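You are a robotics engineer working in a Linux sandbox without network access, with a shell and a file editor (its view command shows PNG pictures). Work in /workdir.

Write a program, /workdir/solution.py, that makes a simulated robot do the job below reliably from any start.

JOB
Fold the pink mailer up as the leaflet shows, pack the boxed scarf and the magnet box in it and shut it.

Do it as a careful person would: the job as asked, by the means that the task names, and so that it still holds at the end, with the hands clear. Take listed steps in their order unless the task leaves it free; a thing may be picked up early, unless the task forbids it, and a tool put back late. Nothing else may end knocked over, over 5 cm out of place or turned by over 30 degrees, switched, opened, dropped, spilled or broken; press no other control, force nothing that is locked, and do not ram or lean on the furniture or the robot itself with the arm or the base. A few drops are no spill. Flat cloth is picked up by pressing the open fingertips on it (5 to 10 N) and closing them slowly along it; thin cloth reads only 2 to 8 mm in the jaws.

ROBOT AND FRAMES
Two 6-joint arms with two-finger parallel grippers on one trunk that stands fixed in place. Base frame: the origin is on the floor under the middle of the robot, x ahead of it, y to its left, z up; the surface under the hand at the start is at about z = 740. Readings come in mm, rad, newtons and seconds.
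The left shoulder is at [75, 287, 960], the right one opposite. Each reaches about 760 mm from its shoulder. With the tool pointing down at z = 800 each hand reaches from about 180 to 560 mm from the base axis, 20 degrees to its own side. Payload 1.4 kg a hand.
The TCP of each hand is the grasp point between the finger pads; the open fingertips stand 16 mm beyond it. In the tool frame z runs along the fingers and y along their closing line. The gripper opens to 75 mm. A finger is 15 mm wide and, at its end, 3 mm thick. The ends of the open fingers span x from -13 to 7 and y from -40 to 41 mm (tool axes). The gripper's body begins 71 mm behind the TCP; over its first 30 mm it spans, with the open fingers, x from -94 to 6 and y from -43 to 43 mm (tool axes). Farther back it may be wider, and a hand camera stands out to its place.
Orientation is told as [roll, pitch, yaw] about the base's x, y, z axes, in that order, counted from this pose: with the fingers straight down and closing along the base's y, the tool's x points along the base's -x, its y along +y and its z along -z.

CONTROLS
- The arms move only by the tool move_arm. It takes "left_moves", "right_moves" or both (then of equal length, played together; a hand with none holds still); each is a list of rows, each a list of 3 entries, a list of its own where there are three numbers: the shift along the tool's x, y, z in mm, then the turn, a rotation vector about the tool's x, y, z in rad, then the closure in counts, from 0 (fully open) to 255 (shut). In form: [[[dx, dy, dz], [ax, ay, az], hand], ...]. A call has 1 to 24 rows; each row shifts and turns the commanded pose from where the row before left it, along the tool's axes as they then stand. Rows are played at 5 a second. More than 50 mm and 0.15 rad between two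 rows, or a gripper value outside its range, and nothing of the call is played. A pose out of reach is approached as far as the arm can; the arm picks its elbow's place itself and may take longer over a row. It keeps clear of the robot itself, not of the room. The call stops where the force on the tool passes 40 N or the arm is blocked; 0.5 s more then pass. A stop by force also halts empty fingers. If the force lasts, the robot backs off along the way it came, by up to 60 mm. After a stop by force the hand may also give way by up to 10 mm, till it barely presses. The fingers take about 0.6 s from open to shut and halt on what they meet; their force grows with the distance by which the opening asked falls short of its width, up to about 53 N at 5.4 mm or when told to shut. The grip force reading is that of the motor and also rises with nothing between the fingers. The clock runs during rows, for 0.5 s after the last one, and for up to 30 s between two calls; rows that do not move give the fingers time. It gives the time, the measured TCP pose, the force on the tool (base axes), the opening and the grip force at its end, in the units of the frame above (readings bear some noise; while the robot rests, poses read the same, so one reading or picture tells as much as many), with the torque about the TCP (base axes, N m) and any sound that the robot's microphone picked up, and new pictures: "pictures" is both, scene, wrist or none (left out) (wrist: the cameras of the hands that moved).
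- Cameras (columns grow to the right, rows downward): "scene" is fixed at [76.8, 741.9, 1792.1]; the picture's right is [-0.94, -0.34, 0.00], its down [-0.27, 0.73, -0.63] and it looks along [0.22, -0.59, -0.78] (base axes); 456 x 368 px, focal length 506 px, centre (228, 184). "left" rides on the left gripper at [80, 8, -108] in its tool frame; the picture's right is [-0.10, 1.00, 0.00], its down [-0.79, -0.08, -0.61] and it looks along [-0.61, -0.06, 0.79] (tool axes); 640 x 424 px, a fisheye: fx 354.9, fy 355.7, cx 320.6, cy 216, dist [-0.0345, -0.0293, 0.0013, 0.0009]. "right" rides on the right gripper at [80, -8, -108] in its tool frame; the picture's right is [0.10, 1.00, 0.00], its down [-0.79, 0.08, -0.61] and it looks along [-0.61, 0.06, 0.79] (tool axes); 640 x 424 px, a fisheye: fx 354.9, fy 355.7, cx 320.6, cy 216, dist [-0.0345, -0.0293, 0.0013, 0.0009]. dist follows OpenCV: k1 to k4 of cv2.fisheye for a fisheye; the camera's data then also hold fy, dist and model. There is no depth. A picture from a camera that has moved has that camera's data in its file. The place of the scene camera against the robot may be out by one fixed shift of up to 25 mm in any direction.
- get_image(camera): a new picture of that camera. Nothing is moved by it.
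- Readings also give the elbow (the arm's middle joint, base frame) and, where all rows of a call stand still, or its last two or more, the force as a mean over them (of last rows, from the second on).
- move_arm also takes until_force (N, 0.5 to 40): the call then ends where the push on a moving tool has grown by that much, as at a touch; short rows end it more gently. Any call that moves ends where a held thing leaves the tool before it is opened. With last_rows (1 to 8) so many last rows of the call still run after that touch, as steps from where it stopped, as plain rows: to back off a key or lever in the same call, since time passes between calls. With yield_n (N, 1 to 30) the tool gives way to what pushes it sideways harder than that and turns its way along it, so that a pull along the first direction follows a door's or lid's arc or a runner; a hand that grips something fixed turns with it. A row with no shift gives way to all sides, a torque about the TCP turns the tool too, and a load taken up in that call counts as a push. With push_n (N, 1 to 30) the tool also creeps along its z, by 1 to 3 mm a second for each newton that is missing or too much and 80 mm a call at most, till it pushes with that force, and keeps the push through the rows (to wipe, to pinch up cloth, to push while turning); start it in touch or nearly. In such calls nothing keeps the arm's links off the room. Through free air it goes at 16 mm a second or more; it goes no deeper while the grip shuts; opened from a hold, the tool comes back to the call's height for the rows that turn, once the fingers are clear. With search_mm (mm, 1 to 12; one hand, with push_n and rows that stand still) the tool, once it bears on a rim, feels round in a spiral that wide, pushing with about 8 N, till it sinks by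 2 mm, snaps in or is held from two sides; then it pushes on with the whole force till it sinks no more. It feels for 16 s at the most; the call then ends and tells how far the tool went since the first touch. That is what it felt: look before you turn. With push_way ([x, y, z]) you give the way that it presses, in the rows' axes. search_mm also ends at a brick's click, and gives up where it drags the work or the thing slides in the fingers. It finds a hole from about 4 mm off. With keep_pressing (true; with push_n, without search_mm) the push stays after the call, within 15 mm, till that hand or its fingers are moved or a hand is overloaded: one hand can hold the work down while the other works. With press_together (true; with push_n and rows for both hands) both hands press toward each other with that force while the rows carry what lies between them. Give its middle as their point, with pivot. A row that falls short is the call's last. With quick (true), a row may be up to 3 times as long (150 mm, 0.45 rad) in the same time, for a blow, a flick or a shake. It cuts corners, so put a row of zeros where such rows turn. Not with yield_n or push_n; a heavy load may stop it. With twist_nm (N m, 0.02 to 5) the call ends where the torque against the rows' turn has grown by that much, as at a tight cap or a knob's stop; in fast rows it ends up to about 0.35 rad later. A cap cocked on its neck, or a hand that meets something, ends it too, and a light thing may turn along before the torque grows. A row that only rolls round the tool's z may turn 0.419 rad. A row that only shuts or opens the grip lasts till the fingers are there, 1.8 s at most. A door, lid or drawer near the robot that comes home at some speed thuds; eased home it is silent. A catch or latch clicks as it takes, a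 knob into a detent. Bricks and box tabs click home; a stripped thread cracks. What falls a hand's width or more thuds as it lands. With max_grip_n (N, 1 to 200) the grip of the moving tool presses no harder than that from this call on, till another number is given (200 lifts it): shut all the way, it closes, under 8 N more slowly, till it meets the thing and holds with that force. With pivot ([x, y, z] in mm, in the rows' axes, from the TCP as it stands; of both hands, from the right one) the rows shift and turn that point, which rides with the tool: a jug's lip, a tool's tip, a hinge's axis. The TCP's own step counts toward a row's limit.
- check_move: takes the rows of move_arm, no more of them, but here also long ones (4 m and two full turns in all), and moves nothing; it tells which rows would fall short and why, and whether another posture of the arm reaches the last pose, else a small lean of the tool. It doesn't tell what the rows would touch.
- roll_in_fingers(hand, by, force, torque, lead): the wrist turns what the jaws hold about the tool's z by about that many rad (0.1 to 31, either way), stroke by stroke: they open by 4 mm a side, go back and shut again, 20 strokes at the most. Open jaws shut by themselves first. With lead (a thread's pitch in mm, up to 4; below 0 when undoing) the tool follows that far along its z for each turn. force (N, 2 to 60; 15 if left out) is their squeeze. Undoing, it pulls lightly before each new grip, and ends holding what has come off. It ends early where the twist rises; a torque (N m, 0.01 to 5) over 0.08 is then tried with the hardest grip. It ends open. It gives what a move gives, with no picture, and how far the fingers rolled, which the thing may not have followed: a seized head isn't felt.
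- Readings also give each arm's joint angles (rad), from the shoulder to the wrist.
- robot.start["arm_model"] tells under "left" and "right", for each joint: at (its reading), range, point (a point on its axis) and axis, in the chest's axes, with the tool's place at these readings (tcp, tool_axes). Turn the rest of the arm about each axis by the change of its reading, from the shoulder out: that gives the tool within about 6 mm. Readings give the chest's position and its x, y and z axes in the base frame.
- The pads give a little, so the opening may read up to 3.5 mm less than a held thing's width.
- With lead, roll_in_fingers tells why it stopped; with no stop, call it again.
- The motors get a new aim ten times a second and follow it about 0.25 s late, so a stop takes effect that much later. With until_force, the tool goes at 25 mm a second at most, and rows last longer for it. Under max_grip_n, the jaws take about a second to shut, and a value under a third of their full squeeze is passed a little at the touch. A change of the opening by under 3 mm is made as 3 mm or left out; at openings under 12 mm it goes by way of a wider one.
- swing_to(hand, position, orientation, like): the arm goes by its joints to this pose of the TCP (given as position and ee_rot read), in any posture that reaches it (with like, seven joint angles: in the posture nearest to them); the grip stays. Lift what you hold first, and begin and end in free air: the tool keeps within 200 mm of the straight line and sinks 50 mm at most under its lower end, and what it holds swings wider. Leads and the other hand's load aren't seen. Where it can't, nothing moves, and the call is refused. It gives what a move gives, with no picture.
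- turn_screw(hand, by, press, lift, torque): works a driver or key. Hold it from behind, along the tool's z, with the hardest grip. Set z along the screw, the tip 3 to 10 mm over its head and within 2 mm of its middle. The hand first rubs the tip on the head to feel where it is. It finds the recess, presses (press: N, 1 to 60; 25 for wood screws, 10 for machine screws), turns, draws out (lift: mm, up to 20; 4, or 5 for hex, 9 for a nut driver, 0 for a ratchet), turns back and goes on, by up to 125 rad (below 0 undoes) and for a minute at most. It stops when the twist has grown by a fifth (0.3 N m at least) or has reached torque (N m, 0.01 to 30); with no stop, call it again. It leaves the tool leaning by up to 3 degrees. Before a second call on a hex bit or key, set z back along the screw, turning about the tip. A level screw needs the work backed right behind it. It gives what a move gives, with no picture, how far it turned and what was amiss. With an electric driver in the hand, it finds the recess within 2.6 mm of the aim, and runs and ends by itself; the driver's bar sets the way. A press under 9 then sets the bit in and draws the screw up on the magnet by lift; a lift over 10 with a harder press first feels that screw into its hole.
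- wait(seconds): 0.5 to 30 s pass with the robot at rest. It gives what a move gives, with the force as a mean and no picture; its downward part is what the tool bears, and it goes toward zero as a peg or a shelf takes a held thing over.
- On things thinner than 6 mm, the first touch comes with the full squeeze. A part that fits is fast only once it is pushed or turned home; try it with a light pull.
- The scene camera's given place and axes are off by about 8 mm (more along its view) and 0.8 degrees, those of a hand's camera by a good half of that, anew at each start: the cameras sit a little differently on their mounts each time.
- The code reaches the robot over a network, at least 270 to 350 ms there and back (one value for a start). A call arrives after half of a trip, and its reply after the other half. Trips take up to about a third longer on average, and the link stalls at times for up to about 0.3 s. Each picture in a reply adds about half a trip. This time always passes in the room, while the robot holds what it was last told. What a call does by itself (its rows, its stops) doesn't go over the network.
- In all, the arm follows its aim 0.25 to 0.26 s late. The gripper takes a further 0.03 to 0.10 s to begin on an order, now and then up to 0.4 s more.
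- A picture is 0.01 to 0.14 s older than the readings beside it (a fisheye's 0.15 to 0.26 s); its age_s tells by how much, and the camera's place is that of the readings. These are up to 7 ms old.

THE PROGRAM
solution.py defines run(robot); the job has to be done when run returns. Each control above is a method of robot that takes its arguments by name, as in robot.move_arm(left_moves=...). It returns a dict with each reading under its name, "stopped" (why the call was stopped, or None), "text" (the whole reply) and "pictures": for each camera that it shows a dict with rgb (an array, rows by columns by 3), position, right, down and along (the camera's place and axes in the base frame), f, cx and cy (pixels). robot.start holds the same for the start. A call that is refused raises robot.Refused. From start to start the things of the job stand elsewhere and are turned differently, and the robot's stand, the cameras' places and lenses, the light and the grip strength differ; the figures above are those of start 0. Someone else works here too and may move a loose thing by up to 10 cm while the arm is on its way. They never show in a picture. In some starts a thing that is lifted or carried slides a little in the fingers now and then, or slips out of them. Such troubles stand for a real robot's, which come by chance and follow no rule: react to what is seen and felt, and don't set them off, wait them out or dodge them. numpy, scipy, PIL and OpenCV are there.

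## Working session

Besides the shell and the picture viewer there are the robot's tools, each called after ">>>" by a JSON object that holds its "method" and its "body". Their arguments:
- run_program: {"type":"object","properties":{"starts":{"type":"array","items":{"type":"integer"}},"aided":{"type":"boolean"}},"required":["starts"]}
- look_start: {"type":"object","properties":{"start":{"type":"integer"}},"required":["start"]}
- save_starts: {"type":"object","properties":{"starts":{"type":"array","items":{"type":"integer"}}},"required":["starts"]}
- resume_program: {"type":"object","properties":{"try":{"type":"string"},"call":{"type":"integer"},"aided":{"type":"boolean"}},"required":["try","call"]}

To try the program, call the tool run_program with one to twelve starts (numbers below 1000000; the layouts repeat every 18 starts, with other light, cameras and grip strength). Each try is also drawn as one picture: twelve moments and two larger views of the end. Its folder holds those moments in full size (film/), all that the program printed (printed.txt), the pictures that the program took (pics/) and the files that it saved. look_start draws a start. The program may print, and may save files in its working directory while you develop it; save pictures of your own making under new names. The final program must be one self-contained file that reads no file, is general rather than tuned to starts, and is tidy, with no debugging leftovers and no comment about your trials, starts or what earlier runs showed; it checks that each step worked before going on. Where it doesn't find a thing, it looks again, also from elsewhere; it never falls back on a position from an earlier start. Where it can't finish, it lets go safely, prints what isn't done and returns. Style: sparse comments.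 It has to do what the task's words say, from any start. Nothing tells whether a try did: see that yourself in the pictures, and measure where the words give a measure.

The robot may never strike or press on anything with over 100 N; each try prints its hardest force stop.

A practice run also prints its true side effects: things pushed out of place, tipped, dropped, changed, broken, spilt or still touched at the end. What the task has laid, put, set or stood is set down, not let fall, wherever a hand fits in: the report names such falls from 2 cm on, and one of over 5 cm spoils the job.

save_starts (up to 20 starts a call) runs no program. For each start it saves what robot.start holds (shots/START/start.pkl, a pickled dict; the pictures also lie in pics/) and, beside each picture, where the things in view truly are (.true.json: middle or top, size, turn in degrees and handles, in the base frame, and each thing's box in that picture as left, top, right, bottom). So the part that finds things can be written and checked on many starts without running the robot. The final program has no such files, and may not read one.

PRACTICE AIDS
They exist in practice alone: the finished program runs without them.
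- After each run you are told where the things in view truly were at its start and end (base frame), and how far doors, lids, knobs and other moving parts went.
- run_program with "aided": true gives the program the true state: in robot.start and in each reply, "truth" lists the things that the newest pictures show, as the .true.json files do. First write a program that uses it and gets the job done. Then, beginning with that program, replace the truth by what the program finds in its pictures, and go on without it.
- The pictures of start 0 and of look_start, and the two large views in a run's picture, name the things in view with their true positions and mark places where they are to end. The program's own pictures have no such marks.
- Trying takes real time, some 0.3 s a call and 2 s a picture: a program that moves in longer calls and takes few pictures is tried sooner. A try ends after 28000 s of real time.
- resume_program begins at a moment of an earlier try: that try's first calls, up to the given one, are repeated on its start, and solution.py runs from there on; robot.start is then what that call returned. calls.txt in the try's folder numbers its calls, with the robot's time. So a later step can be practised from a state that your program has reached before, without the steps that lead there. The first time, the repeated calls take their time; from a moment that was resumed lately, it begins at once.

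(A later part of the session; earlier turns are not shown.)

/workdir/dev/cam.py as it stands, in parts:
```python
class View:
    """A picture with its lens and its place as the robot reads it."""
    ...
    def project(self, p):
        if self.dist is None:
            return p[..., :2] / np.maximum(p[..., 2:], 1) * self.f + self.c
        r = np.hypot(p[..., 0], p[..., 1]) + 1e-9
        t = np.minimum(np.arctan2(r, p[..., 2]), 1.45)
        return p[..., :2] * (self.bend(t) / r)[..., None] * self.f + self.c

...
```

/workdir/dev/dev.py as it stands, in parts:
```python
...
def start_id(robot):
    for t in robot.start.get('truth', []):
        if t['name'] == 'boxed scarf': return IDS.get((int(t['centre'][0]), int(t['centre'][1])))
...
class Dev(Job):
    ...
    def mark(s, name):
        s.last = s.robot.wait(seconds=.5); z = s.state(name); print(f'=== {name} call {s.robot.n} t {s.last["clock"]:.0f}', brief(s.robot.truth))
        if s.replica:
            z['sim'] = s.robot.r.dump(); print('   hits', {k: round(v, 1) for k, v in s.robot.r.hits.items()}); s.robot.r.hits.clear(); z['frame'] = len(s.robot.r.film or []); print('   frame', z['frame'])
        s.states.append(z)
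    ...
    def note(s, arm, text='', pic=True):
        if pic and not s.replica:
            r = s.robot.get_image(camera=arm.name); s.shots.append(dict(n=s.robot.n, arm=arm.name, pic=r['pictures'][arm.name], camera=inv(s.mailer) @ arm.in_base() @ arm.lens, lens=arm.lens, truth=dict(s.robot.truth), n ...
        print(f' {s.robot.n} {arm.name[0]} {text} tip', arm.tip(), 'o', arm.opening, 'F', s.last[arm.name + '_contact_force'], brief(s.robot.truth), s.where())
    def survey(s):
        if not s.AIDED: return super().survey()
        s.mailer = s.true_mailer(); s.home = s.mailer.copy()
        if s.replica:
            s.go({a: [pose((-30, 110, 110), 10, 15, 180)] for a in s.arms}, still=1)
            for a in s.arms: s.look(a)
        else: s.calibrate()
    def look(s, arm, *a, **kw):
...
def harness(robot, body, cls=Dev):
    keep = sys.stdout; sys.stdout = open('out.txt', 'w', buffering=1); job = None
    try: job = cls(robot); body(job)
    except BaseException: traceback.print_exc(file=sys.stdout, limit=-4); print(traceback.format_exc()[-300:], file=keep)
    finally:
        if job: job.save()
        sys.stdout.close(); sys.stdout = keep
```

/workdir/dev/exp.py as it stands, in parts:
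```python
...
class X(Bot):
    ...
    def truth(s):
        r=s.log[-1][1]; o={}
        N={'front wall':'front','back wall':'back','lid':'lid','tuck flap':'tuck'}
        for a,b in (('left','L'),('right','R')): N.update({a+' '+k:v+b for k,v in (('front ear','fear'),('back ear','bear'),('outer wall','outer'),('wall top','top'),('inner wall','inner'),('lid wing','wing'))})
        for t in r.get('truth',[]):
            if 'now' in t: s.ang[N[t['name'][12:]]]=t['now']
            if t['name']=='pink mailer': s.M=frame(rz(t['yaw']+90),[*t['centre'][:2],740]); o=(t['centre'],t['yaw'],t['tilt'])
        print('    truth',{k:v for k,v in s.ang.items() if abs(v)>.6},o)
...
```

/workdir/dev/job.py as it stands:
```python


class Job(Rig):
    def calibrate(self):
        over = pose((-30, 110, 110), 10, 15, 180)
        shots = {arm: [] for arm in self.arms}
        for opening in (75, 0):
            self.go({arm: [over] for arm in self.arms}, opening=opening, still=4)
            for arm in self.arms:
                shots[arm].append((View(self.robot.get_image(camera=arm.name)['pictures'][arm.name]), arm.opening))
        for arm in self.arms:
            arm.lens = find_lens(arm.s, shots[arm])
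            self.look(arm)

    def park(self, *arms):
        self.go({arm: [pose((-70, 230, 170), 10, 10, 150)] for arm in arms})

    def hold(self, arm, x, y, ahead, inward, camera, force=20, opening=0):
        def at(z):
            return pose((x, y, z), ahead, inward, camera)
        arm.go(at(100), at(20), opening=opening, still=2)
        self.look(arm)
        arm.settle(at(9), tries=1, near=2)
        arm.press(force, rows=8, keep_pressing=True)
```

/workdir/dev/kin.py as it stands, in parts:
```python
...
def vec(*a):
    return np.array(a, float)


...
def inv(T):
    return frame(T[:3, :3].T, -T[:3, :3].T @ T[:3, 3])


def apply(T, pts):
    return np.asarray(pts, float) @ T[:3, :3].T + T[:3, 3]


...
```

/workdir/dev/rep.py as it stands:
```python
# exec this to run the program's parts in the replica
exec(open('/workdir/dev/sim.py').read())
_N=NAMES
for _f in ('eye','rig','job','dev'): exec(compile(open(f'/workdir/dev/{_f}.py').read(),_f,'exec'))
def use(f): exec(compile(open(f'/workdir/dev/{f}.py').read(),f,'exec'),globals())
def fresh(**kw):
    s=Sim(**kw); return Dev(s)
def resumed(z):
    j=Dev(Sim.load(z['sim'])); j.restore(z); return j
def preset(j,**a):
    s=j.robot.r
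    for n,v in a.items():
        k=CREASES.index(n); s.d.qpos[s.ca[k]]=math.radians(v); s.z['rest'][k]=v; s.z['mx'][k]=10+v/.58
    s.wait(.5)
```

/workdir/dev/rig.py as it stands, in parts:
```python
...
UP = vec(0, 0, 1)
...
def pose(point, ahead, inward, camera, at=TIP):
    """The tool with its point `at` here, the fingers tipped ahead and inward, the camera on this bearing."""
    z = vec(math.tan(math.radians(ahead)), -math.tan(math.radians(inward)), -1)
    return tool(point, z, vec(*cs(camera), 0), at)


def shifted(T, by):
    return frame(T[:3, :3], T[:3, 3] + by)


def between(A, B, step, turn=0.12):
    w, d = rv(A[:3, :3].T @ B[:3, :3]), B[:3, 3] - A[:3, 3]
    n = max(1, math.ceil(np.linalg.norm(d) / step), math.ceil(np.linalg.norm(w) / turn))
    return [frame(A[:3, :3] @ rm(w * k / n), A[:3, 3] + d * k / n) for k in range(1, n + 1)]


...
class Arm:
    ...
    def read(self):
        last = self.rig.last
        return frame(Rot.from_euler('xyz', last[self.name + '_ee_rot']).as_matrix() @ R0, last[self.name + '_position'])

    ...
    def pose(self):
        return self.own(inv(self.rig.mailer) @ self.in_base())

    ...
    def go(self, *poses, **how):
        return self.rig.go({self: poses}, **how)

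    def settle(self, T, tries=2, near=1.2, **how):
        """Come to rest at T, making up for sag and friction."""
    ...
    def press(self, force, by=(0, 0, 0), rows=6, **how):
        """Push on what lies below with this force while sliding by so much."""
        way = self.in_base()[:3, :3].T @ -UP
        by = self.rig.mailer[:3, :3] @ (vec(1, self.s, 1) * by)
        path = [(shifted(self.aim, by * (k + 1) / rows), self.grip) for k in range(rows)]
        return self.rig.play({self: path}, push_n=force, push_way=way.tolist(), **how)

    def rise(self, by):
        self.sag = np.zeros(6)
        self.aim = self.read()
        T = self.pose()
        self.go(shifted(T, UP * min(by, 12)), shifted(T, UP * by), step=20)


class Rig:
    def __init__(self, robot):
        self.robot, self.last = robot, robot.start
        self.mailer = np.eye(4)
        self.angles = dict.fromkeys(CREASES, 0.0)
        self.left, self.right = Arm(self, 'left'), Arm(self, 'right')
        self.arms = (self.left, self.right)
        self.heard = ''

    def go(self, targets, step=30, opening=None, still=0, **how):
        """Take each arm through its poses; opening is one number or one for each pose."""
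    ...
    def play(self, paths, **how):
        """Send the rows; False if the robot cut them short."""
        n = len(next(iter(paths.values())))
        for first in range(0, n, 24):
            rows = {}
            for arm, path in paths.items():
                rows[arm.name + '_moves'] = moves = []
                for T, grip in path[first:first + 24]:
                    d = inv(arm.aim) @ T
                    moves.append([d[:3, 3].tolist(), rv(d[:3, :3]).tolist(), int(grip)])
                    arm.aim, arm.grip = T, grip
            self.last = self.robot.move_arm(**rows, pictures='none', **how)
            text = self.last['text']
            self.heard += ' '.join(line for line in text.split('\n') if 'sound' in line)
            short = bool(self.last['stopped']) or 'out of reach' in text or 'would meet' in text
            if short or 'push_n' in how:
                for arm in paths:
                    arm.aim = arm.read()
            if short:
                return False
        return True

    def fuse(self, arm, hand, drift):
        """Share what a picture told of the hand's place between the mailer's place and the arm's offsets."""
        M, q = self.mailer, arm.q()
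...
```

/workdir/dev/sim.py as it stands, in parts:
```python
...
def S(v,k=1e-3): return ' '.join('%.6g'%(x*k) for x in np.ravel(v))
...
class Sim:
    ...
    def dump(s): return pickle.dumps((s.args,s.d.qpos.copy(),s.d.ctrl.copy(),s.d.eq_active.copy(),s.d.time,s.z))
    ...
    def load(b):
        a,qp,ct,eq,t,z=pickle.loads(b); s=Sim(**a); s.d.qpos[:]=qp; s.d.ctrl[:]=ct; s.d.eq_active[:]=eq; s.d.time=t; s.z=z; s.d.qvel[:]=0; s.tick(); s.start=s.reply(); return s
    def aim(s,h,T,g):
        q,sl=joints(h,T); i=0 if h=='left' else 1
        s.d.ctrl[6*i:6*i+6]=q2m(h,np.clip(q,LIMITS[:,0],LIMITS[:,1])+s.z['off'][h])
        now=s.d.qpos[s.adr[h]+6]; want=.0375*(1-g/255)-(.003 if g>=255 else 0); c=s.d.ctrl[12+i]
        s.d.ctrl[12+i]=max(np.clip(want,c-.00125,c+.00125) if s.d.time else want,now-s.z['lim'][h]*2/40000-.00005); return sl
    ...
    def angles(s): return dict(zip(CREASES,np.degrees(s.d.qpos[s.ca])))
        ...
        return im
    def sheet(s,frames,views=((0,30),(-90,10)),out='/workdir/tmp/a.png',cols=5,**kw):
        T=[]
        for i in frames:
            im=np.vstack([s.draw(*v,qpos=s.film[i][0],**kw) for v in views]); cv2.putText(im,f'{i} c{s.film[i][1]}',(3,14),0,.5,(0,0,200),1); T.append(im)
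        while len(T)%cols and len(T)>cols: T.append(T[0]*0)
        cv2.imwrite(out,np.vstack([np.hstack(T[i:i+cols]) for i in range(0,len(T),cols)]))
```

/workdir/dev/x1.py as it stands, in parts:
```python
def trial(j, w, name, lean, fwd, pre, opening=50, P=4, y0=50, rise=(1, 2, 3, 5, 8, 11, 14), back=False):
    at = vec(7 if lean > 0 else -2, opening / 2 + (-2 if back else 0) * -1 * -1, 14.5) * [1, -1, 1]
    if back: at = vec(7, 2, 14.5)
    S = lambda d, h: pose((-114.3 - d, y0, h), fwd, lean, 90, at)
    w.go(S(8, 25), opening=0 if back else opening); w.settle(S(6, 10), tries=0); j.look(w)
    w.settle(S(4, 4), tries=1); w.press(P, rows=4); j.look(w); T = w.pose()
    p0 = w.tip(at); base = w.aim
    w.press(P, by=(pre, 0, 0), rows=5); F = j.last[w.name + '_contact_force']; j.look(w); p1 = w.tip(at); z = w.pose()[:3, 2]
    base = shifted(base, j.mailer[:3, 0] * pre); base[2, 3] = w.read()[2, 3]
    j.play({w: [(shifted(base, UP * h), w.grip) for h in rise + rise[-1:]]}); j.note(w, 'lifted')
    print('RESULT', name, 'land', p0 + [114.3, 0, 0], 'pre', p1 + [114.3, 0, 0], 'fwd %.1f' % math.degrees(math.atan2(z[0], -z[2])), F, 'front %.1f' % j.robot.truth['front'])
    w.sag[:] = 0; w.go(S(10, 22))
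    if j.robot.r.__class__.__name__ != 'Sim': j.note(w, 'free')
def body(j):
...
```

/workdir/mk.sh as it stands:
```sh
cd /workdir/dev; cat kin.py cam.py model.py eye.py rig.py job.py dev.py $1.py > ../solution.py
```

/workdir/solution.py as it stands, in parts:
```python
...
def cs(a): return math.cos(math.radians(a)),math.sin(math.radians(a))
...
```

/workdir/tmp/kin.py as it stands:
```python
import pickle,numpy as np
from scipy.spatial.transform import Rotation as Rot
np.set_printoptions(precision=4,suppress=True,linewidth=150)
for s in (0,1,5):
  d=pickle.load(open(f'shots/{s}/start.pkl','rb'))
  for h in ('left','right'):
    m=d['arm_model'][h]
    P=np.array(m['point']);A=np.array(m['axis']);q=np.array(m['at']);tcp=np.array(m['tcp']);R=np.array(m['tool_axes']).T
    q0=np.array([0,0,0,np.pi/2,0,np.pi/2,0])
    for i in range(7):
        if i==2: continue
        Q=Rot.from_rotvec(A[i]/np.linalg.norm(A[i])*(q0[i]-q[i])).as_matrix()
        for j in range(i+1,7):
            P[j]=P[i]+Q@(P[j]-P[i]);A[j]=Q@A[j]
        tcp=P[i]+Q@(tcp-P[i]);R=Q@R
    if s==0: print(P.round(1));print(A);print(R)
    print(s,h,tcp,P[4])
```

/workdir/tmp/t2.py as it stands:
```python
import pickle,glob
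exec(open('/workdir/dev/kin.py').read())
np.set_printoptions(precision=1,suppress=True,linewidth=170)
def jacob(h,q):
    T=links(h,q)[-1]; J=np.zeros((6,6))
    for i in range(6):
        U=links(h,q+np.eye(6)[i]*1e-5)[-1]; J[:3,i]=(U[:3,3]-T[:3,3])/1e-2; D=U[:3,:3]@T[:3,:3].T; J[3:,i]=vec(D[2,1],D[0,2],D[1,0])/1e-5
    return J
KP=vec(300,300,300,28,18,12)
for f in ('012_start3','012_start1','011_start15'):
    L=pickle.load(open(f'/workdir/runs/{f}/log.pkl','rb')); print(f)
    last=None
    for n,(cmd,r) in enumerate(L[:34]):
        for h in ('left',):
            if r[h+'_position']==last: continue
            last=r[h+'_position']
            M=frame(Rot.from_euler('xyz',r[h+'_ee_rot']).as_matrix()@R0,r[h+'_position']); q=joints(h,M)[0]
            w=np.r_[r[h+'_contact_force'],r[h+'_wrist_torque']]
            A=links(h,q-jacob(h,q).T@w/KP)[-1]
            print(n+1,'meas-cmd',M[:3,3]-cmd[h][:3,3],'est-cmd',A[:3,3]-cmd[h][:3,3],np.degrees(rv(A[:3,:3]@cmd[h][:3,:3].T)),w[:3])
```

```bash
cd /workdir && python - <<'EOF'
s=open('dev/rig.py').read()
s=s.replace("""            if short or 'push_n' in how:
                for arm in paths:
                    arm.aim = arm.read()
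            if short:
                return False
""","""            for arm in paths:
                if short:
                    arm.aim = arm.read()
                elif 'push_n' in how:
                    arm.level(-how['push_n'] / 3)
            if short:
                return False
""")
s=s[:s.index("    def rise(self, by):")]+'''    def level(self, by):
        """Pressing lets the robot's own aim creep down; take its height from the readings again."""
        self.aim = shifted(self.aim, UP * (self.read()[2, 3] + by - self.aim[2, 3]))

    def rise(self, by):
        self.sag = np.zeros(6)
        path = between(self.aim, shifted(self.aim, UP * by), 12)
        self.rig.play({self: [(T, self.grip) for T in path + path[-1:]]})
        self.level(1)


'''+s[s.index("class Rig:"):]
open('dev/rig.py','w').write(s)
s=open('dev/x1.py').read()
s=s.replace("    base = shifted(base, j.mailer[:3, 0] * pre); base[2, 3] = w.read()[2, 3]\n","    base = shifted(w.aim, UP * P / 3)\n")
s=s.replace("w.sag[:] = 0; w.go(S(10, 22))","w.sag[:] = 0; w.go(S(10, 22), still=1); w.level(0)")
open('dev/x1.py','w').write(s)
EOF
cat > tmp/t.py <<'EOF'
exec(open('/workdir/dev/rep.py').read()); use('x1')
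j=fresh(mp=.9); body(j)
EOF
time python tmp/t.py 2>&1 | grep -E "RESULT|hits|===|!" | cut -c1-200; sh mk.sh x1
```

```text
RESULT base land [-4.6 48.9 -0.1] pre [ 0.2 49.4  0.7] fwd 1.8 [-15.1, 4.6, 7.4] front 8.9
RESULT fwd12 land [-2.7 49.5  0.6] pre [ 0.5 48.9  0.7] fwd 8.4 [-14.9, 5.6, 7.7] front 9.3
RESULT fwd0 land [-2.3 49.6  2.9] pre [15.  47.3  4.1] fwd -0.5 [-13.9, 4.7, 7.4] front 0.1
RESULT lean20 land [-4.  49.2  0.7] pre [ 0.4 47.8  1.7] fwd 1.4 [-14.2, 4.2, 6.6] front 9.4
RESULT pre32 land [-4.6 49.5 -0.2] pre [-0.4 49.8  0.9] fwd 3.3 [-18.0, 5.5, 7.8] front 9.0
RESULT pre12 land [-4.1 50.5 -0.2] pre [-1.8 50.5  0.8] fwd 2.9 [-12.5, 5.3, 7.8] front 7.1
RESULT lean0 land [-3.3 49.3  0.6] pre [-0.  49.7  1.4] fwd 1.5 [-15.1, 5.1, 7.8] front 8.3
RESULT fwd20 land [-3.6 49.4 -0.1] pre [ 0.6 49.8  0.8] fwd 17.1 [-13.8, 4.8, 8.8] front 8.0
RESULT back10 land [-4.  49.3  0.6] pre [ 1.3 48.3 -0. ] fwd 7.3 [-12.2, 5.1, 7.6] front 7.3
RESULT back25 land [-3.3 47.5  0.8] pre [ 1.4 47.2  2.4] fwd 22.4 [-15.5, 5.5, 8.9] front 8.5
RESULT P1 land [-3.  49.2  0.2] pre [-0.  47.6  0.9] fwd 4.6 [-15.2, 5.5, 4.8] front 7.6
=== end call 132 t 142 
   hits {'r_finger_0:floor': np.float64(23.8), 'l_finger_0:table': np.float64(14.7), 'l_finger_0:front': np.float64(11.1)}
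real	0m59.471s
user	0m59.064s
sys	0m0.118s
```

>>> {"method": "run_program", "body": {"starts": [1,3], "aided": true}}

```text
start 1: the program ran to its end; ended at 194 s after 158 calls; force stops 0; side effects: mailer is still touched; picture: runs/013_start1/film.png
truly, at the start (base frame, mm): pink mailer middle [431.0, 20.0, 741.0], turned -90.0 degrees; boxed scarf middle [508.0, 365.0, 749.0], turned -76.0 degrees; pink mailer inside top [435.0, 20.0, 743.0], turned -90.0 degrees; magnet box middle [501.0, -305.0, 748.0], turned -91.0 degrees; pink mailer right front ear middle [348.0, -89.0, 741.0], turned to -0.0 degrees (shut 90.0, open 0.0); pink mailer front wall middle [347.0, 20.0, 741.0], turned to 0.0 degrees (shut 90.0, open 0.0); pink mailer right outer wall middle [431.0, -99.0, 741.0], turned to -0.0 degrees (shut 90.0, open 0.0); pink mailer right wall top middle [431.0, -133.0, 741.0], turned to 0.0 degrees (shut 90.0, open 0.0); pink mailer right inner wall middle [431.0, -166.0, 741.0], turned to 0.0 degrees (shut 90.0, open 0.0); pink mailer left front ear middle [348.0, 129.0, 741.0], turned to -0.0 degrees (shut 90.0, open 0.0); pink mailer right back ear middle [514.0, -88.0, 741.0], turned to 0.0 degrees (shut 90.0, open 0.0); pink mailer back wall middle [516.0, 20.0, 741.0], turned to -0.0 degrees (shut 90.0, open 0.0); pink mailer left outer wall middle [431.0, 139.0, 741.0], turned to -0.0 degrees (shut 90.0, open 0.0); pink mailer left wall top middle [431.0, 173.0, 741.0], turned to 0.0 degrees (shut 90.0, open 0.0); pink mailer left inner wall middle [431.0, 206.0, 741.0], turned to 0.0 degrees (shut 90.0, open 0.0); pink mailer left back ear middle [514.0, 129.0, 741.0], turned to 0.0 degrees (shut 90.0, open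 0.0)
truly, at the end (base frame, mm): pink mailer middle [435.0, 24.0, 741.0], turned -91.0 degrees; boxed scarf middle [508.0, 365.0, 749.0], turned -76.0 degrees; pink mailer inside top [439.0, 24.0, 743.0], turned -91.0 degrees; pink mailer back wall middle [520.0, 22.0, 742.0], turned to 0.1 degrees (shut 90.0, open 0.0); pink mailer front wall middle [351.0, 26.0, 742.0], turned to 0.9 degrees (shut 90.0, open 0.0); pink mailer left front ear middle [354.0, 134.0, 742.0], turned to -0.0 degrees (shut 90.0, open 0.0); pink mailer right back ear middle [516.0, -86.0, 742.0], turned to 0.1 degrees (shut 90.0, open 0.0); pink mailer right outer wall middle [433.0, -95.0, 742.0], turned to 0.0 degrees (shut 90.0, open 0.0); pink mailer left outer wall middle [438.0, 143.0, 742.0], turned to 0.0 degrees (shut 90.0, open 0.0); pink mailer lid middle [603.0, 20.0, 742.0], turned to -0.1 degrees (shut 90.0, open 0.0); pink mailer left back ear middle [520.0, 131.0, 742.0], turned to 0.0 degrees (shut 90.0, open 0.0); pink mailer left wall top middle [438.0, 177.0, 742.0], turned to -0.0 degrees (shut 90.0, open 0.0); pink mailer right lid wing middle [601.0, -79.0, 742.0], turned to -0.0 degrees (shut 90.0, open 0.0); pink mailer right front ear middle [350.0, -83.0, 742.0], turned to 0.0 degrees (shut 90.0, open 0.0); pink mailer left inner wall middle [439.0, 210.0, 742.0], turned to -0.0 degrees (shut 90.0, open 0.0); pink mailer left lid wing middle [605.0, 120.0, 742.0], turned to -0.0 degrees (shut 90.0, open 0.0)
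truly, parts that move: pink mailer right front ear turns from 90 (shut) to 0 (open) degrees: -0 at the start, -0 to -0 on the way, 0 at the end; pink mailer front wall turns from 90 (shut) to 0 (open) degrees: 0 at the start, 0 to 1.2 on the way, 0.9 at the end; pink mailer right outer wall turns from 90 (shut) to 0 (open) degrees: -0 at the start, -0 to -0 on the way, 0 at the end; pink mailer right wall top turns from 90 (shut) to 0 (open) degrees: 0 at the start, 0 to 0 on the way, -0 at the end; pink mailer right inner wall turns from 90 (shut) to 0 (open) degrees: 0 at the start, 0 to 0 on the way, -0 at the end; pink mailer left front ear turns from 90 (shut) to 0 (open) degrees: -0 at the start, -0 to -0 on the way, -0 at the end; pink mailer right back ear turns from 90 (shut) to 0 (open) degrees: 0 at the start, 0 to 0.1 on the way, 0.1 at the end; pink mailer back wall turns from 90 (shut) to 0 (open) degrees: -0 at the start, -0 to 0.2 on the way, 0.1 at the end

start 3: the program ran to its end; ended at 193 s after 159 calls; force stops 0; side effects: mailer is still touched; picture: runs/013_start3/film.png
truly, at the start (base frame, mm): pink mailer middle [431.0, 20.0, 741.0], turned -90.0 degrees; boxed scarf middle [455.0, 356.0, 749.0], turned -77.0 degrees; pink mailer inside top [435.0, 20.0, 743.0], turned -90.0 degrees; magnet box middle [462.0, -308.0, 748.0], turned -95.0 degrees; pink mailer right front ear middle [348.0, -89.0, 741.0], turned to -0.0 degrees (shut 90.0, open 0.0); pink mailer front wall middle [347.0, 20.0, 741.0], turned to 0.0 degrees (shut 90.0, open 0.0); pink mailer right outer wall middle [431.0, -99.0, 741.0], turned to -0.0 degrees (shut 90.0, open 0.0); pink mailer right wall top middle [431.0, -133.0, 741.0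], turned to 0.0 degrees (shut 90.0, open 0.0); pink mailer right inner wall middle [431.0, -166.0, 741.0], turned to 0.0 degrees (shut 90.0, open 0.0); pink mailer left front ear middle [348.0, 129.0, 741.0], turned to -0.0 degrees (shut 90.0, open 0.0); pink mailer right back ear middle [514.0, -89.0, 741.0], turned to 0.0 degrees (shut 90.0, open 0.0); pink mailer back wall middle [516.0, 20.0, 741.0], turned to -0.0 degrees (shut 90.0, open 0.0); pink mailer left outer wall middle [431.0, 139.0, 741.0], turned to -0.0 degrees (shut 90.0, open 0.0); pink mailer left inner wall middle [431.0, 206.0, 741.0], turned to 0.0 degrees (shut 90.0, open 0.0); pink mailer left wall top middle [431.0, 173.0, 741.0], turned to 0.0 degrees (shut 90.0, open 0.0); pink mailer right lid wing middle [599.0, -79.0, 741.0], turned to 0.0 degrees (shut 90.0, open 0.0)
truly, at the end (base frame, mm): pink mailer middle [435.0, 24.0, 741.0], turned -91.0 degrees; boxed scarf middle [455.0, 356.0, 749.0], turned -77.0 degrees; pink mailer inside top [439.0, 23.0, 743.0], turned -91.0 degrees; pink mailer back wall middle [519.0, 22.0, 742.0], turned to 0.1 degrees (shut 90.0, open 0.0); pink mailer front wall middle [350.0, 25.0, 742.0], turned to -0.0 degrees (shut 90.0, open 0.0); pink mailer left front ear middle [353.0, 134.0, 742.0], turned to -0.0 degrees (shut 90.0, open 0.0); pink mailer right back ear middle [516.0, -87.0, 742.0], turned to 0.1 degrees (shut 90.0, open 0.0); pink mailer right outer wall middle [433.0, -95.0, 742.0], turned to 0.1 degrees (shut 90.0, open 0.0); pink mailer lid middle [602.0, 21.0, 742.0], turned to -0.1 degrees (shut 90.0, open 0.0); pink mailer left outer wall middle [437.0, 142.0, 742.0], turned to 0.0 degrees (shut 90.0, open 0.0); pink mailer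 left back ear middle [520.0, 131.0, 742.0], turned to 0.0 degrees (shut 90.0, open 0.0); pink mailer right lid wing middle [601.0, -79.0, 742.0], turned to -0.0 degrees (shut 90.0, open 0.0); pink mailer left wall top middle [437.0, 176.0, 742.0], turned to -0.0 degrees (shut 90.0, open 0.0); pink mailer right front ear middle [350.0, -84.0, 742.0], turned to 0.0 degrees (shut 90.0, open 0.0); pink mailer left lid wing middle [604.0, 120.0, 742.0], turned to -0.0 degrees (shut 90.0, open 0.0); pink mailer left inner wall middle [438.0, 210.0, 742.0], turned to -0.0 degrees (shut 90.0, open 0.0)
truly, parts that move: pink mailer right front ear turns from 90 (shut) to 0 (open) degrees: -0 at the start, -0 to -0 on the way, 0 at the end; pink mailer front wall turns from 90 (shut) to 0 (open) degrees: 0 at the start, 0 to 1.3 on the way, -0 at the end; pink mailer right outer wall turns from 90 (shut) to 0 (open) degrees: -0 at the start, -0 to 0.1 on the way, 0.1 at the end; pink mailer right wall top turns from 90 (shut) to 0 (open) degrees: 0 at the start, 0 to 0 on the way, -0 at the end; pink mailer right inner wall turns from 90 (shut) to 0 (open) degrees: 0 at the start, 0 to 0 on the way, -0 at the end; pink mailer left front ear turns from 90 (shut) to 0 (open) degrees: -0 at the start, -0 to -0 on the way, -0 at the end; pink mailer right back ear turns from 90 (shut) to 0 (open) degrees: 0 at the start, 0 to 0.1 on the way, 0.1 at the end; pink mailer back wall turns from 90 (shut) to 0 (open) degrees: -0 at the start, -0 to 0.2 on the way, 0.1 at the end
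```

```bash
cd /workdir && grep -E "RESULT|!" runs/013_start1/out.txt runs/013_start3/out.txt | cut -c6-200; head -22 runs/013_start3/out.txt | cut -c1-170
```

```text
013_start1/out.txt:   ! 23 left hand out of reach, approached as far as the arm can: row 4 (row 4: the arm would meet the robot's body; short by 3.0 mm and 0.0 rad)
013_start1/out.txt:RESULT base land [-3.9 49.9  0.4] pre [-1.2 50.   0.3] fwd 3.3 [-7.4, 2.3, 7.1] front 0.6
013_start1/out.txt:RESULT fwd12 land [-0.6 52.   0.9] pre [ 0.5 52.2  0.6] fwd 9.0 [-8.6, 1.4, 6.2] front 0.6
013_start1/out.txt:   ! 46 left hand out of reach, approached as far as the arm can: row 1 (row 1: the arm would meet the other arm; short by 7.0 mm and 0.07 rad)
013_start1/out.txt:   ! 49 left hand out of reach, approached as far as the arm can: row 1 (row 1: the arm would meet the robot's body; short by 1.0 mm and 0.0 rad)
013_start1/out.txt:   ! 51 left hand out of reach, approached as far as the arm can: row 6 (row 6: the arm would meet the other arm; short by 4.0 mm and 0.0 rad)
013_start1/out.txt:RESULT fwd0 land [ 2.6 52.4  3.4] pre [ 2.7 52.2  3.2] fwd 3.7 [-5.4, 2.8, 3.9] front -0.0
013_start1/out.txt:   ! 53 left hand out of reach, approached as far as the arm can: row 1 (row 1: the arm would meet the other arm; short by 20.0 mm and 0.07 rad)
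013_start1/out.txt:RESULT lean20 land [-3.3 52.1  0.5] pre [-1.2 51.2  1.4] fwd 1.8 [-9.5, 3.3, 10.1] front 1.2
013_start1/out.txt:   ! 74 left hand out of reach, approached as far as the arm can: row 4 (row 4: the arm would meet the robot's body; short by 3.0 mm and 0.0 rad)
013_start1/out.txt:   ! 76 left hand out of reach, approached as far as the arm can: row 5 (row 5: the arm would meet the other arm; short by 3.0 mm and 0.0 rad)
013_start1/out.txt:RESULT pre32 land [-5.1 51.1  0.8] pre [ 0.4 52.   0.5] fwd 4.4 [-8.2, 1.3, 6.7] front 1.1
013_start1/out.txt:   ! 87 left hand out of reach, approached as far as the arm can: row 4 (row 4: the arm would meet the robot's body; short by 1.0 mm and 0.0 rad)
013_start1/out.txt:   ! 89 left hand out of reach, approached as far as the arm can: row 5 (row 5: the arm would meet the other arm; short by 4.0 mm and 0.0 rad)
013_start1/out.txt:RESULT pre12 land [ 2.6 47.6  2.9] pre [ 2.8 47.7  3. ] fwd 4.6 [-6.6, 1.9, 5.5] front -0.0
013_start1/out.txt:   ! 93 left hand out of reach, approached as far as the arm can: row 2 (row 2: the arm would meet the other arm; short by 2.0 mm and 0.052 rad)
013_start1/out.txt:   ! 100 left hand out of reach, approached as far as the arm can: row 4 (row 4: the arm would meet the robot's body; short by 4.0 mm and 0.0 rad)
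013_start1/out.txt:   ! 102 left hand out of reach, approached as far as the arm can: row 6 (row 6: the arm would meet the other arm; short by 3.0 mm and 0.0 rad)
013_start1/out.txt:RESULT lean0 land [-3.7 49.7 -0. ] pre [-3.4 49.8 -0.2] fwd 3.2 [-8.3, 2.6, 7.5] front -0.0
013_start1/out.txt:   ! 104 left hand out of reach, approached as far as the arm can: row 1 (row 1: the arm would meet the other arm; short by 24.0 mm and 0.035 rad)
013_start1/out.txt:RESULT fwd20 land [-1.1 51.3  0.8] pre [ 0.6 51.4  0.9] fwd 16.9 [-11.2, 1.1, 11.9] front 0.8
013_start1/out.txt:RESULT back10 land [-2.  50.9  0.4] pre [-1.9 51.2  0. ] fwd 6.6 [-8.9, 1.3, 10.5] front 1.0
013_start1/out.txt:RESULT back25 land [-2.  53.1  1.7] pre [-1.7 52.9  1.5] fwd 21.7 [-14.9, 0.4, 16.4] front 0.9
013_start1/out.txt:   ! 152 left hand out of reach, approached as far as the arm can: row 5 (row 5: the arm would meet the robot's body; short by 2.0 mm and 0.0 rad)
013_start1/out.txt:RESULT P1 land [-1.4 50.5  1.8] pre [ 0.4 49.8  0.4] fwd 5.2 [-8.6, 2.3, 5.7] front 0.9
013_start3/out.txt:   ! 23 left hand out of reach, approached as far as the arm can: row 2 (row 2: the arm would meet the robot's body; short by 3.0 mm and 0.0 rad)
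013_start3/out.txt:   ! 25 left hand out of reach, approached as far as the arm can: row 5 (row 5: the arm would meet the other arm; short by 3.0 mm and 0.0 rad)
013_start3/out.txt:RESULT base land [-4.8 49.4  0.4] pre [-4.7 49.4  0.3] fwd 4.1 [-4.6, 2.2, 6.2] front -0.0
013_start3/out.txt:RESULT fwd12 land [-3.2 50.5  0.7] pre [-2.8 50.6  0.6] fwd 8.6 [-8.9, 1.8, 8.4] front 0.7
013_start3/out.txt:   ! 42 left hand out of reach, approached as far as the arm can: row 2 (row 2: the arm would meet the other arm; short by 3.0 mm and 0.087 rad)
013_start3/out.txt:   ! 43 left hand out of reach, approached as far as the arm can: row 1 (row 1: the arm would meet the other arm; short by 18.0 mm and 0.122 rad)
013_start3/out.txt:   ! 45 left hand out of reach, approached as far as the arm can: row 1 (row 1: the arm would meet the other arm; short by 25.0 mm and 0.122 rad)
013_start3/out.txt:   ! 46 left hand out of reach, approached as far as the arm can: row 1 (row 1: the arm would meet the other arm; short by 16.0 mm and 0.087 rad)
013_start3/out.txt:   ! 49 left hand out of reach, approached as far as the arm can: row 1 (row 1: the arm would meet the robot's body; short by 1.0 mm and 0.0 rad)
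013_start3/out.txt:   ! 51 left hand out of reach, approached as far as the arm can: row 5 (row 5: the arm would meet the other arm; short by 3.0 mm and 0.0 rad)
013_start3/out.txt:RESULT fwd0 land [-3.7 50.2 20.2] pre [-1.6 50.2 18.3] fwd 6.4 [-4.3, 2.7, 1.6] front 0.7
013_start3/out.txt:   ! 53 left hand out of reach, approached as far as the arm can: row 1 (row 1: the arm would meet the other arm; short by 8.0 mm and 0.105 rad)
013_start3/out.txt:RESULT lean20 land [-3.3 49.6  0.8] pre [ 0.1 49.2  1.9] fwd 1.7 [-9.9, 3.8, 10.7] front 1.3
013_start3/out.txt:   ! 75 left hand out of reach, approached as far as the arm can: row 3 (row 3: the arm would meet the robot's body; short by 5.0 mm and 0.0 rad)
013_start3/out.txt:   ! 77 left hand out of reach, approached as far as the arm can: row 5 (row 5: the arm would meet the other arm; short by 3.0 mm and 0.0 rad)
013_start3/out.txt:RESULT pre32 land [-3.6 49.7  0.4] pre [-3.4 49.7  0.5] fwd 4.9 [-8.1, 1.7, 10.4] front 1.3
013_start3/out.txt:   ! 88 left hand out of reach, approached as far as the arm can: row 2 (row 2: the arm would meet the robot's body; short by 1.0 mm and 0.0 rad)
013_start3/out.txt:   ! 90 left hand out of reach, approached as far as the arm can: row 6 (row 6: the arm would meet the other arm; short by 3.0 mm and 0.0 rad)
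013_start3/out.txt:RESULT pre12 land [-1.1 50.   0.5] pre [-1.  49.9  0.6] fwd 5.0 [-5.2, 2.5, 5.6] front -0.0
013_start3/out.txt:   ! 94 left hand out of reach, approached as far as the arm can: row 2 (row 2: the arm would meet the other arm; short by 3.0 mm and 0.07 rad)
013_start3/out.txt:   ! 95 left hand out of reach, approached as far as the arm can: row 1 (row 1: the arm would meet the other arm; short by 6.0 mm and 0.07 rad)
013_start3/out.txt:   ! 97 left hand out of reach, approached as far as the arm can: row 1 (row 1: the arm would meet the other arm; short by 7.0 mm and 0.052 rad)
013_start3/out.txt:   ! 98 left hand out of reach, approached as far as the arm can: row 1 (row 1: the arm would meet the other arm; short by 11.0 mm and 0.105 rad)
013_start3/out.txt:   ! 101 left hand out of reach, approached as far as the arm can: row 1 (row 1: the arm would meet the robot's body; short by 2.0 mm and 0.0 rad)
013_start3/out.txt:   ! 103 left hand out of reach, approached as far as the arm can: row 6 (row 6: the arm would meet the other arm; short by 3.0 mm and 0.0 rad)
013_start3/out.txt:RESULT lean0 land [-5.7 49.3 14.3] pre [-5.3 48.8 12.9] fwd 4.8 [-4.5, 3.0, 2.2] front -0.0
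013_start3/out.txt:   ! 105 left hand out of reach, approached as far as the arm can: row 1 (row 1: the arm would meet the other arm; short by 9.0 mm and 0.105 rad)
013_start3/out.txt:RESULT fwd20 land [-4.7 51.1  0.7] pre [ 0.6 50.2  0.7] fwd 17.4 [-10.3, 1.1, 15.1] front 0.6
013_start3/out.txt:RESULT back10 land [-3.9 50.8  0.6] pre [-3.9 50.9  0.5] fwd 6.1 [-9.5, 2.2, 10.0] front 1.1
013_start3/out.txt:RESULT back25 land [-3.4 51.2  1.7] pre [-3.2 51.3  1.4] fwd 21.2 [-15.6, -2.2, 16.7] front 1.1
013_start3/out.txt:   ! 153 left hand out of reach, approached as far as the arm can: row 4 (row 4: the arm would meet the robot's body; short by 3.0 mm and 0.0 rad)
013_start3/out.txt:   ! 155 left hand out of reach, approached as far as the arm can: row 7 (row 7: the arm would meet the other arm; short by 3.0 mm and 0.0 rad)
013_start3/out.txt:RESULT P1 land [-3.4 49.   3.4] pre [ 0.4 48.4  0.8] fwd 6.4 [-6.4, 4.1, 2.5] front -0.0
 7 l look 340/366 tip [-27.4 111.4 108.1] moved [ 2.8  1.5 -2.2]  M [431.0, 20.0] 0 tilt 0
 8 r look 286/346 tip [-30.4 115.7 107.1] moved [ 0.6  5.6 -4.1]  M [431.0, 20.0] 0 tilt 0
 11 r look 150/196 tip [48.8 20.2 23.4] moved [3.2 2.1 2.1]  M [431.0, 20.0] 0 tilt 0
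 18 l look 121/191 tip [-100.2   45.6   13.8] moved [-4.6  0.  -1. ]  M [431.0, 20.0] 0 tilt 0
 22 l look 100/152 tip [-94.2  45.3   3.2] moved [-0.4 -0.4  0.4]  M [431.0, 20.0] 0 tilt 0
   ! 23 left hand out of reach, approached as far as the arm can: row 2 (row 2: the arm would meet the robot's body; short by 3.0 mm and 0.0 rad)
 24 l look 90/136 tip [-94.1  45.5   2.6] moved [-0.9 -0.3 -0.3]  M [431.0, 20.0] 0 tilt 0
   ! 25 left hand out of reach, approached as far as the arm can: row 5 (row 5: the arm would meet the other arm; short by 3.0 mm and 0.0 rad)
 26 l lifted tip [-94.1  45.5   2.6] o 49.8 F [-5.4, 1.7, 6.8]  M [431.0, 20.0] 0 tilt 0
RESULT base land [-4.8 49.4  0.4] pre [-4.7 49.4  0.3] fwd 4.1 [-4.6, 2.2, 6.2] front -0.0
 28 l free tip [-93.7  44.6  21.3] o 49.8 F [4.6, -2.8, -3.3]  M [431.0, 20.0] 0 tilt 0
 31 l look 161/230 tip [-90.3  45.5  18.7] moved [ 0.9  0.6 -0.2]  M [431.0, 20.0] 0 tilt 0
 35 l look 130/198 tip [-93.2  46.5   6.6] moved [ 0.3 -0.2  0.2]  M [431.0, 20.0] 0 tilt 0
 37 l look 114/170 tip [-92.4  47.1   4.8] moved [-2.3 -1.  -0.2]  M [431.0, 20.0] 0 tilt 0
 39 l lifted tip [-79.9  46.3  17.5] o 49.8 F [1.0, -1.5, -3.8]  M [432.0, 21.0] 0 tilt 0
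RESULT fwd12 land [-3.2 50.5  0.7] pre [-2.8 50.6  0.6] fwd 8.6 [-8.9, 1.8, 8.4] front 0.7
 41 l free tip [-99.   45.5  26.1] o 49.8 F [3.3, -3.9, -2.2]  M [432.0, 21.0] 0 tilt 0
   ! 42 left hand out of reach, approached as far as the arm can: row 2 (row 2: the arm would meet the other arm; short by 3.0 mm and 0.087 rad)
   ! 43 left hand out of reach, approached as far as the arm can: row 1 (row 1: the arm would meet the other arm; short by 18.0 mm and 0.122 rad)
 44 l look 170/214 tip [-91.7  45.2  29.4] moved [1.5 0.6 0.1]  M [432.0, 21.0] 0 tilt 0
   ! 45 left hand out of reach, approached as far as the arm can: row 1 (row 1: the arm would meet the other arm; short by 25.0 mm and 0.122 rad)
   ! 46 left hand out of reach, approached as far as the arm can: row 1 (row 1: the arm would meet the other arm; short by 16.0 mm and 0.087 rad)
```

```bash
cd /workdir && cat > dev/off.py <<'EOF'
# offline: load the program's parts without the replica
for _f in ('kin','cam','model','eye','rig','job','dev'): exec(compile(open(f'/workdir/dev/{_f}.py').read(),_f,'exec'))
def shots(run): return pickle.load(open(f'/workdir/runs/{run}/shots.pkl','rb'))
def grid(ims,cols,out='/workdir/tmp/a.png'):
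    ims=list(ims)
    while len(ims)%cols and len(ims)>cols: ims.append(ims[0]*0)
    cv2.imwrite(out,np.vstack([np.hstack(ims[i:i+cols]) for i in range(0,len(ims),cols)]))
def label(im,t): im=np.ascontiguousarray(im); cv2.putText(im,str(t),(4,16),0,.55,(0,255,255),2); return im
EOF
grep -n -B7 -A1 "RESULT fwd20" runs/013_start3/out.txt | cut -c1-170; grep -n -B7 -A1 "RESULT lean20" runs/013_start3/out.txt | cut -c1-170
cat > tmp/t.py <<'EOF'
exec(open('/workdir/dev/off.py').read())
S={z['n']:z for z in shots('013_start3')}
print(list(S))
ims=[]
for n in (63,65,114,116):
    z=S[n] if n in S else S[min(S,key=lambda k:abs(k-n))]; v=View(z['pic']); c=v.project(apply(inv(z['lens']),[7,-25,14.5])).astype(int)
    im=v.rgb[c[1]-40:c[1]+40,c[0]-40:c[0]+40,::-1]; ims.append(label(cv2.resize(im,None,fx=4,fy=4,interpolation=cv2.INTER_CUBIC),z['n']))
grid(ims,4)
EOF
python tmp/t.py
```

```text
63-RESULT lean0 land [-5.7 49.3 14.3] pre [-5.3 48.8 12.9] fwd 4.8 [-4.5, 3.0, 2.2] front -0.0
64-   ! 105 left hand out of reach, approached as far as the arm can: row 1 (row 1: the arm would meet the other arm; short by 9.0 mm and 0.105 rad)
65- 106 l free tip [-94.5  43.7  15.8] o 49.8 F [-0.3, 1.2, 0.7]  M [432.0, 22.0] 0 tilt 0
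66- 109 l look 216/268 tip [-97.2  47.1  19.9] moved [ 0.9  0.1 -0.4]  M [432.0, 22.0] 0 tilt 0
67- 113 l look 194/265 tip [-95.8  47.1   9.8] moved [-0.5 -0.9  0.7]  M [432.0, 22.0] 0 tilt 0
68- 115 l look 172/251 tip [-89.9  46.8   8.6] moved [-1.6 -0.7  0.1]  M [432.0, 22.0] 0 tilt 0
69- 117 l lifted tip [-82.6  46.1  20.2] o 49.8 F [-0.4, -0.2, -4.0]  M [433.0, 22.0] 0 tilt 0
70:RESULT fwd20 land [-4.7 51.1  0.7] pre [ 0.6 50.2  0.7] fwd 17.4 [-10.3, 1.1, 15.1] front 0.6
71- 119 l free tip [-100.2   46.6   30.1] o 49.8 F [3.6, -3.3, -3.2]  M [433.0, 22.0] 0 tilt 0
28-RESULT fwd0 land [-3.7 50.2 20.2] pre [-1.6 50.2 18.3] fwd 6.4 [-4.3, 2.7, 1.6] front 0.7
29-   ! 53 left hand out of reach, approached as far as the arm can: row 1 (row 1: the arm would meet the other arm; short by 8.0 mm and 0.105 rad)
30- 54 l free tip [-90.3  45.6  22.6] o 49.8 F [-0.8, 0.2, -2.6]  M [432.0, 21.0] 0 tilt 0
31- 57 l look 164/234 tip [-95.   46.7  16.9] moved [ 0.1 -0.4  0.6]  M [432.0, 21.0] 0 tilt 0
32- 61 l look 156/228 tip [-92.8  46.    4.5] moved [0.6 0.4 0.6]  M [432.0, 21.0] 0 tilt 0
33- 63 l look 154/186 tip [-89.2  45.7   3.9] moved [-2.4 -1.2 -0.2]  M [432.0, 21.0] 0 tilt 0
34- 65 l lifted tip [-78.6  44.2  15.5] o 49.8 F [0.3, -0.7, -2.5]  M [432.0, 21.0] 0 tilt 0
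35:RESULT lean20 land [-3.3 49.6  0.8] pre [ 0.1 49.2  1.9] fwd 1.7 [-9.9, 3.8, 10.7] front 1.3
36- 67 l free tip [-102.1   45.7   23.9] o 49.8 F [4.2, -2.1, -2.6]  M [432.0, 21.0] 0 tilt 0
[7, 8, 11, 18, 22, 24, 26, 28, 31, 35, 37, 39, 41, 44, 48, 50, 52, 54, 57, 61, 63, 65, 67, 70, 74, 76, 78, 80, 83, 87, 89, 91, 93, 96, 100, 102, 104, 106, 109, 113, 115, 117, 119, 122, 126, 128, 130, 132, 135, 139, 141, 143, 145, 148, 152, 154, 156, 158]
```

View /workdir/tmp/a.png

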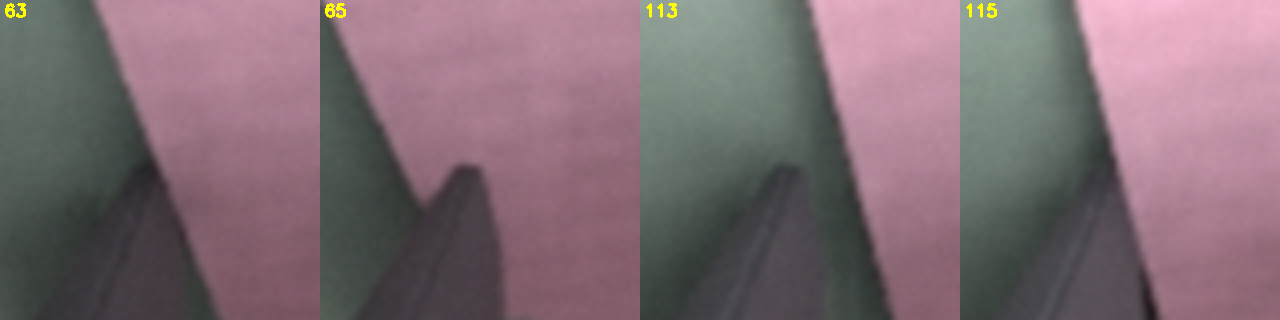

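```bash
cd /workdir && cat >> dev/job.py <<'EOF'

    def pry(self, arm, x, edge, radius, ahead, preload, top=48):
        """Lift a flap off the table by the friction of one finger pad on its cut edge."""
        def at(gap, z):
            return pose((x, edge + gap, z), ahead, 7, 188, vec(7, 37.5, 14.5))
        arm.go(at(10, 60), at(7, 13), opening=75, still=2)
        self.look(arm)
        arm.settle(at(4, 4), tries=1)
        arm.press(3, rows=4)
        arm.press(3, by=(0, -preload, 0), rows=5)
        start, inward = shifted(arm.aim, UP), self.mailer[:3, 1] * -arm.s
        arc = [shifted(start, inward * radius * (1 - cs(a)[0]) + UP * (radius * cs(a)[1] + 2))
               for a in np.arange(1, top / 210 * radius + 1) * 210 / radius]
        self.play({arm: [(T, arm.grip) for T in arc + arc[-1:]]})
        self.note(arm, 'pried')
        arm.sag = np.zeros(6)
        arm.go(at(14, radius * cs(top)[1] + 5), still=1)
        arm.level(0)
        self.look(arm)
EOF
cat > dev/x2.py <<'EOF'

def trial(j, w, name, lean, fwd, pre, rise, opening=75, P=3, y0=65):
    at = vec(7, -opening / 2, 14.5)
    S = lambda d, h: pose((-114.3 - d, y0, h), fwd, lean, 82, at)
    w.go(S(8, 25), opening=opening); w.settle(S(6, 10), tries=0); j.look(w)
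    w.settle(S(4, 4), tries=1); w.press(P, rows=4); j.look(w)
    p0 = w.tip(at)
    w.press(P, by=(pre, 0, 0), rows=8); F = j.last[w.name + '_contact_force']; j.look(w); p1 = w.tip(at); z = w.pose()[:3, 2]
    base = shifted(w.aim, UP * P / 3)
    j.play({w: [(shifted(base, UP * h), w.grip) for h in rise + rise[-1:]]}); j.note(w, 'lifted'); a = j.robot.truth['front']
    print('RESULT', name, 'land', p0 + [114.3, 0, 0], 'pre', p1 + [114.3, 0, 0], 'fwd %.1f' % math.degrees(math.atan2(z[0], -z[2])), F, 'front %.1f' % a)
    if a > 5: j.play({w: [(shifted(base, UP * h + vec(10, 0, 0)), w.grip) for h in (25, 32, 40, 48, 48)]}); j.note(w, 'more')
    w.sag[:] = 0; w.go(S(14, 50), still=1); w.level(0); j.look(w)
def front_arc(a, r=46, y=70):
    c, s = cs(a)
    return pose((-54 - r * c - 3 * s, y, max(r * s - 3 * c + 1.4, 6)), np.interp(a, [20, 90, 170], [38, 20, 0]), 22, 90)
def overbend_front(j, w):
    for top in (100, 130, 150, 168):
        lo = max(int(j.angles['front']) - 20, 8)
        w.go(*[front_arc(a) for a in list(range(lo, top, 10)) + [top]], still=2); j.note(w, 'top %d' % top)
        w.go(*[front_arc(a) for a in range(top - 10, max(int(top * .35) - 20, 8), -10)], still=1); j.look(w)
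def first(j):
    j.survey(); w, h = j.left, j.right; j.park(w)
    j.hold(h, 40, -45, 0, 22, 90, force=28, opening=75)
    w.go(pose((-100, 60, 70), 5, 10, 90))
    slow = (4, 8, 12, 16, 20)
    for name, a in (('p35', (12, 9, 35, slow)), ('p35fast', (12, 9, 35, (20,))), ('p35f3', (12, 3, 35, slow)), ('p48', (12, 12, 48, slow)), ('p48fast', (12, 12, 48, (20,))), ('p48f20', (12, 22, 48, slow)), ('p48l4', (4, 12, 48, slow))):
        trial(j, w, name, *a)
        if j.robot.truth['front'] > 8: break
    else: return
    j.mark('lifted')
    w.go(front_arc(30, 90), opening=0); w.settle(front_arc(3, 78), 1); j.look(w); w.go(*[front_arc(8, r) for r in (68, 60, 52, 46)])
    overbend_front(j, w)
    j.mark('end')
def back_arc(a, r=122):
    c, s = cs(a)
    y = np.interp(a, [4, 25], [100, 72])
    return pose((54 + r * c + 4 * s, y, max(r * s - 4 * c + 1.4, 5)), np.interp(a, [10, 80, 170], [18, -8, 0]), np.interp(a, [100, 165], [48, 30]), 180)
def back(j):
    j.survey(); w, h = j.left, j.right; j.park(w)
    j.hold(h, 40, 35, 5, 20, 90, force=25, opening=0)
    for pre in (22, 32, 40):
        j.pry(w, 170, 128.7, 51, 22, pre)
        if j.angles['wingL'] > 10: break
    else: return
    j.mark('wing')
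    T = lambda y, z: pose((176, y, z), 18, 48, 180)
    w.go(T(165, 45), opening=0); w.settle(T(150, 6), 1); j.look(w)
    w.go(T(125, 5), T(105, 6), *[back_arc(a) for a in range(6, 40, 5)], step=12, still=1); j.note(w, '35')
    w.go(*[back_arc(a) for a in range(40, 91, 5)], still=1); j.note(w, '90')
    w.go(*[back_arc(a) for a in range(80, 29, -10)], still=1); j.look(w)
    h.rise(50); j.hold(h, 0, 170, 5, 18, 180, force=20); j.look(w)
    j.mark('half')
    for top in (140, 155, 172):
        w.go(*[back_arc(a) for a in list(range(40, top, 6)) + [top]], still=3); j.note(w, 'top %d' % top)
        w.go(*[back_arc(a) for a in range(top - 10, 49, -10)], still=1); j.look(w)
    w.go(pose((120, 200, 130), 0, 30, 180)); h.rise(50); j.look(w); j.look(h); j.mark('back')
    # rocking
    P = lambda x, z: pose((x, 30, z), 35, 15, 180)
    h.go(pose((-40, 130, 220), 20, 15, 180), P(10, 200)); j.look(h)
    for x, z in ((70, 200), (110, 190), (150, 170), (10, 200)): h.go(P(x, z), step=12, still=2); j.note(h, 'rock')
def run(robot): harness(robot, {1: first, 3: back}[start_id(robot)])
EOF
cat > tmp/t.py <<'EOF'
exec(open('/workdir/dev/rep.py').read()); use('x2')
j=fresh(mp=.9)
try: back(j)
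except Trouble as e: print('TROUBLE',e)
pickle.dump(j.states,open('/workdir/tmp/st.pkl','wb'))
EOF
(time python tmp/t.py 2>&1 | cut -c1-220 > tmp/o1.txt) 2>&1 | grep real & 
sed 's/back(j)/first(j)/; s/st.pkl/st2.pkl/' tmp/t.py > tmp/t2.py; python tmp/t2.py 2>&1 | cut -c1-220 > tmp/o2.txt; wait; cat tmp/o1.txt; grep -v look tmp/o2.txt
```

```text
real	0m14.260s
 2 l look  tip [-41.3 106.2  95.2] moved [-10.9  -4.7 -16.7]  M [431.  20.] -0 tilt 0
 3 r look  tip [-19.2 103.  136.8] moved [13.  -9.3 26.5]  M [431.  20.] -0 tilt 0
 6 r look  tip [40.4 36.8 23.7] moved [0.1 0.1 1.2]  M [431.  20.] -0 tilt 0
   ! 10 left hand out of reach row 17
 11 l look  tip [178.2 100.2  23.9] moved [0.3 0.7 0.1]  M [432.  20.] 0 tilt 0
   ! 15 left hand out of reach row 5
   ! 16 left hand out of reach row 1
 16 l pried tip [179.1  75.8  43.3] o 75.0 F [-124.5, 46.3, -23.0]  M [432.  21.] 0 tilt 0
   ! 17 left hand out of reach row 1
 18 l look  tip [176.4 107.   49.4] moved [-0.6 -0.9  0.5]  M [432.  21.] 0 tilt 0
   ! 19 left hand out of reach row 2
 20 l look  tip [177.8 101.6  22.9] moved [-1.2 -0.5 -0.7]  M [432.  21.] 0 tilt 0
   ! 24 left hand out of reach row 2
   ! 25 left hand out of reach row 1
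 25 l pried tip [173.1  77.   40.5] o 75.0 F [-104.2, 40.9, -19.6]  M [433.  21.] 0 tilt 0
   ! 26 left hand out of reach row 1
 27 l look  tip [177.3 107.1  49.9] moved [ 0.1 -0.9  1.1]  M [433.  21.] 0 tilt 0
   ! 28 left hand out of reach row 1
 29 l look  tip [178.6 102.7  23.3] moved [-0.2  0.5 -0.3]  M [433.  21.] 0 tilt 0
   ! 33 left hand out of reach row 2
   ! 34 left hand out of reach row 1
 34 l pried tip [172.7  76.9  40.6] o 75.0 F [-97.5, 39.3, -18.4]  M [434.  22.] -0 tilt 0
   ! 35 left hand out of reach row 1
 36 l look  tip [175.7 108.9  49. ] moved [-1.3  0.9  0.1]  M [434.  22.] -0 tilt 0
TROUBLE the right arm does not reach [ 40. -42. 115.]
```

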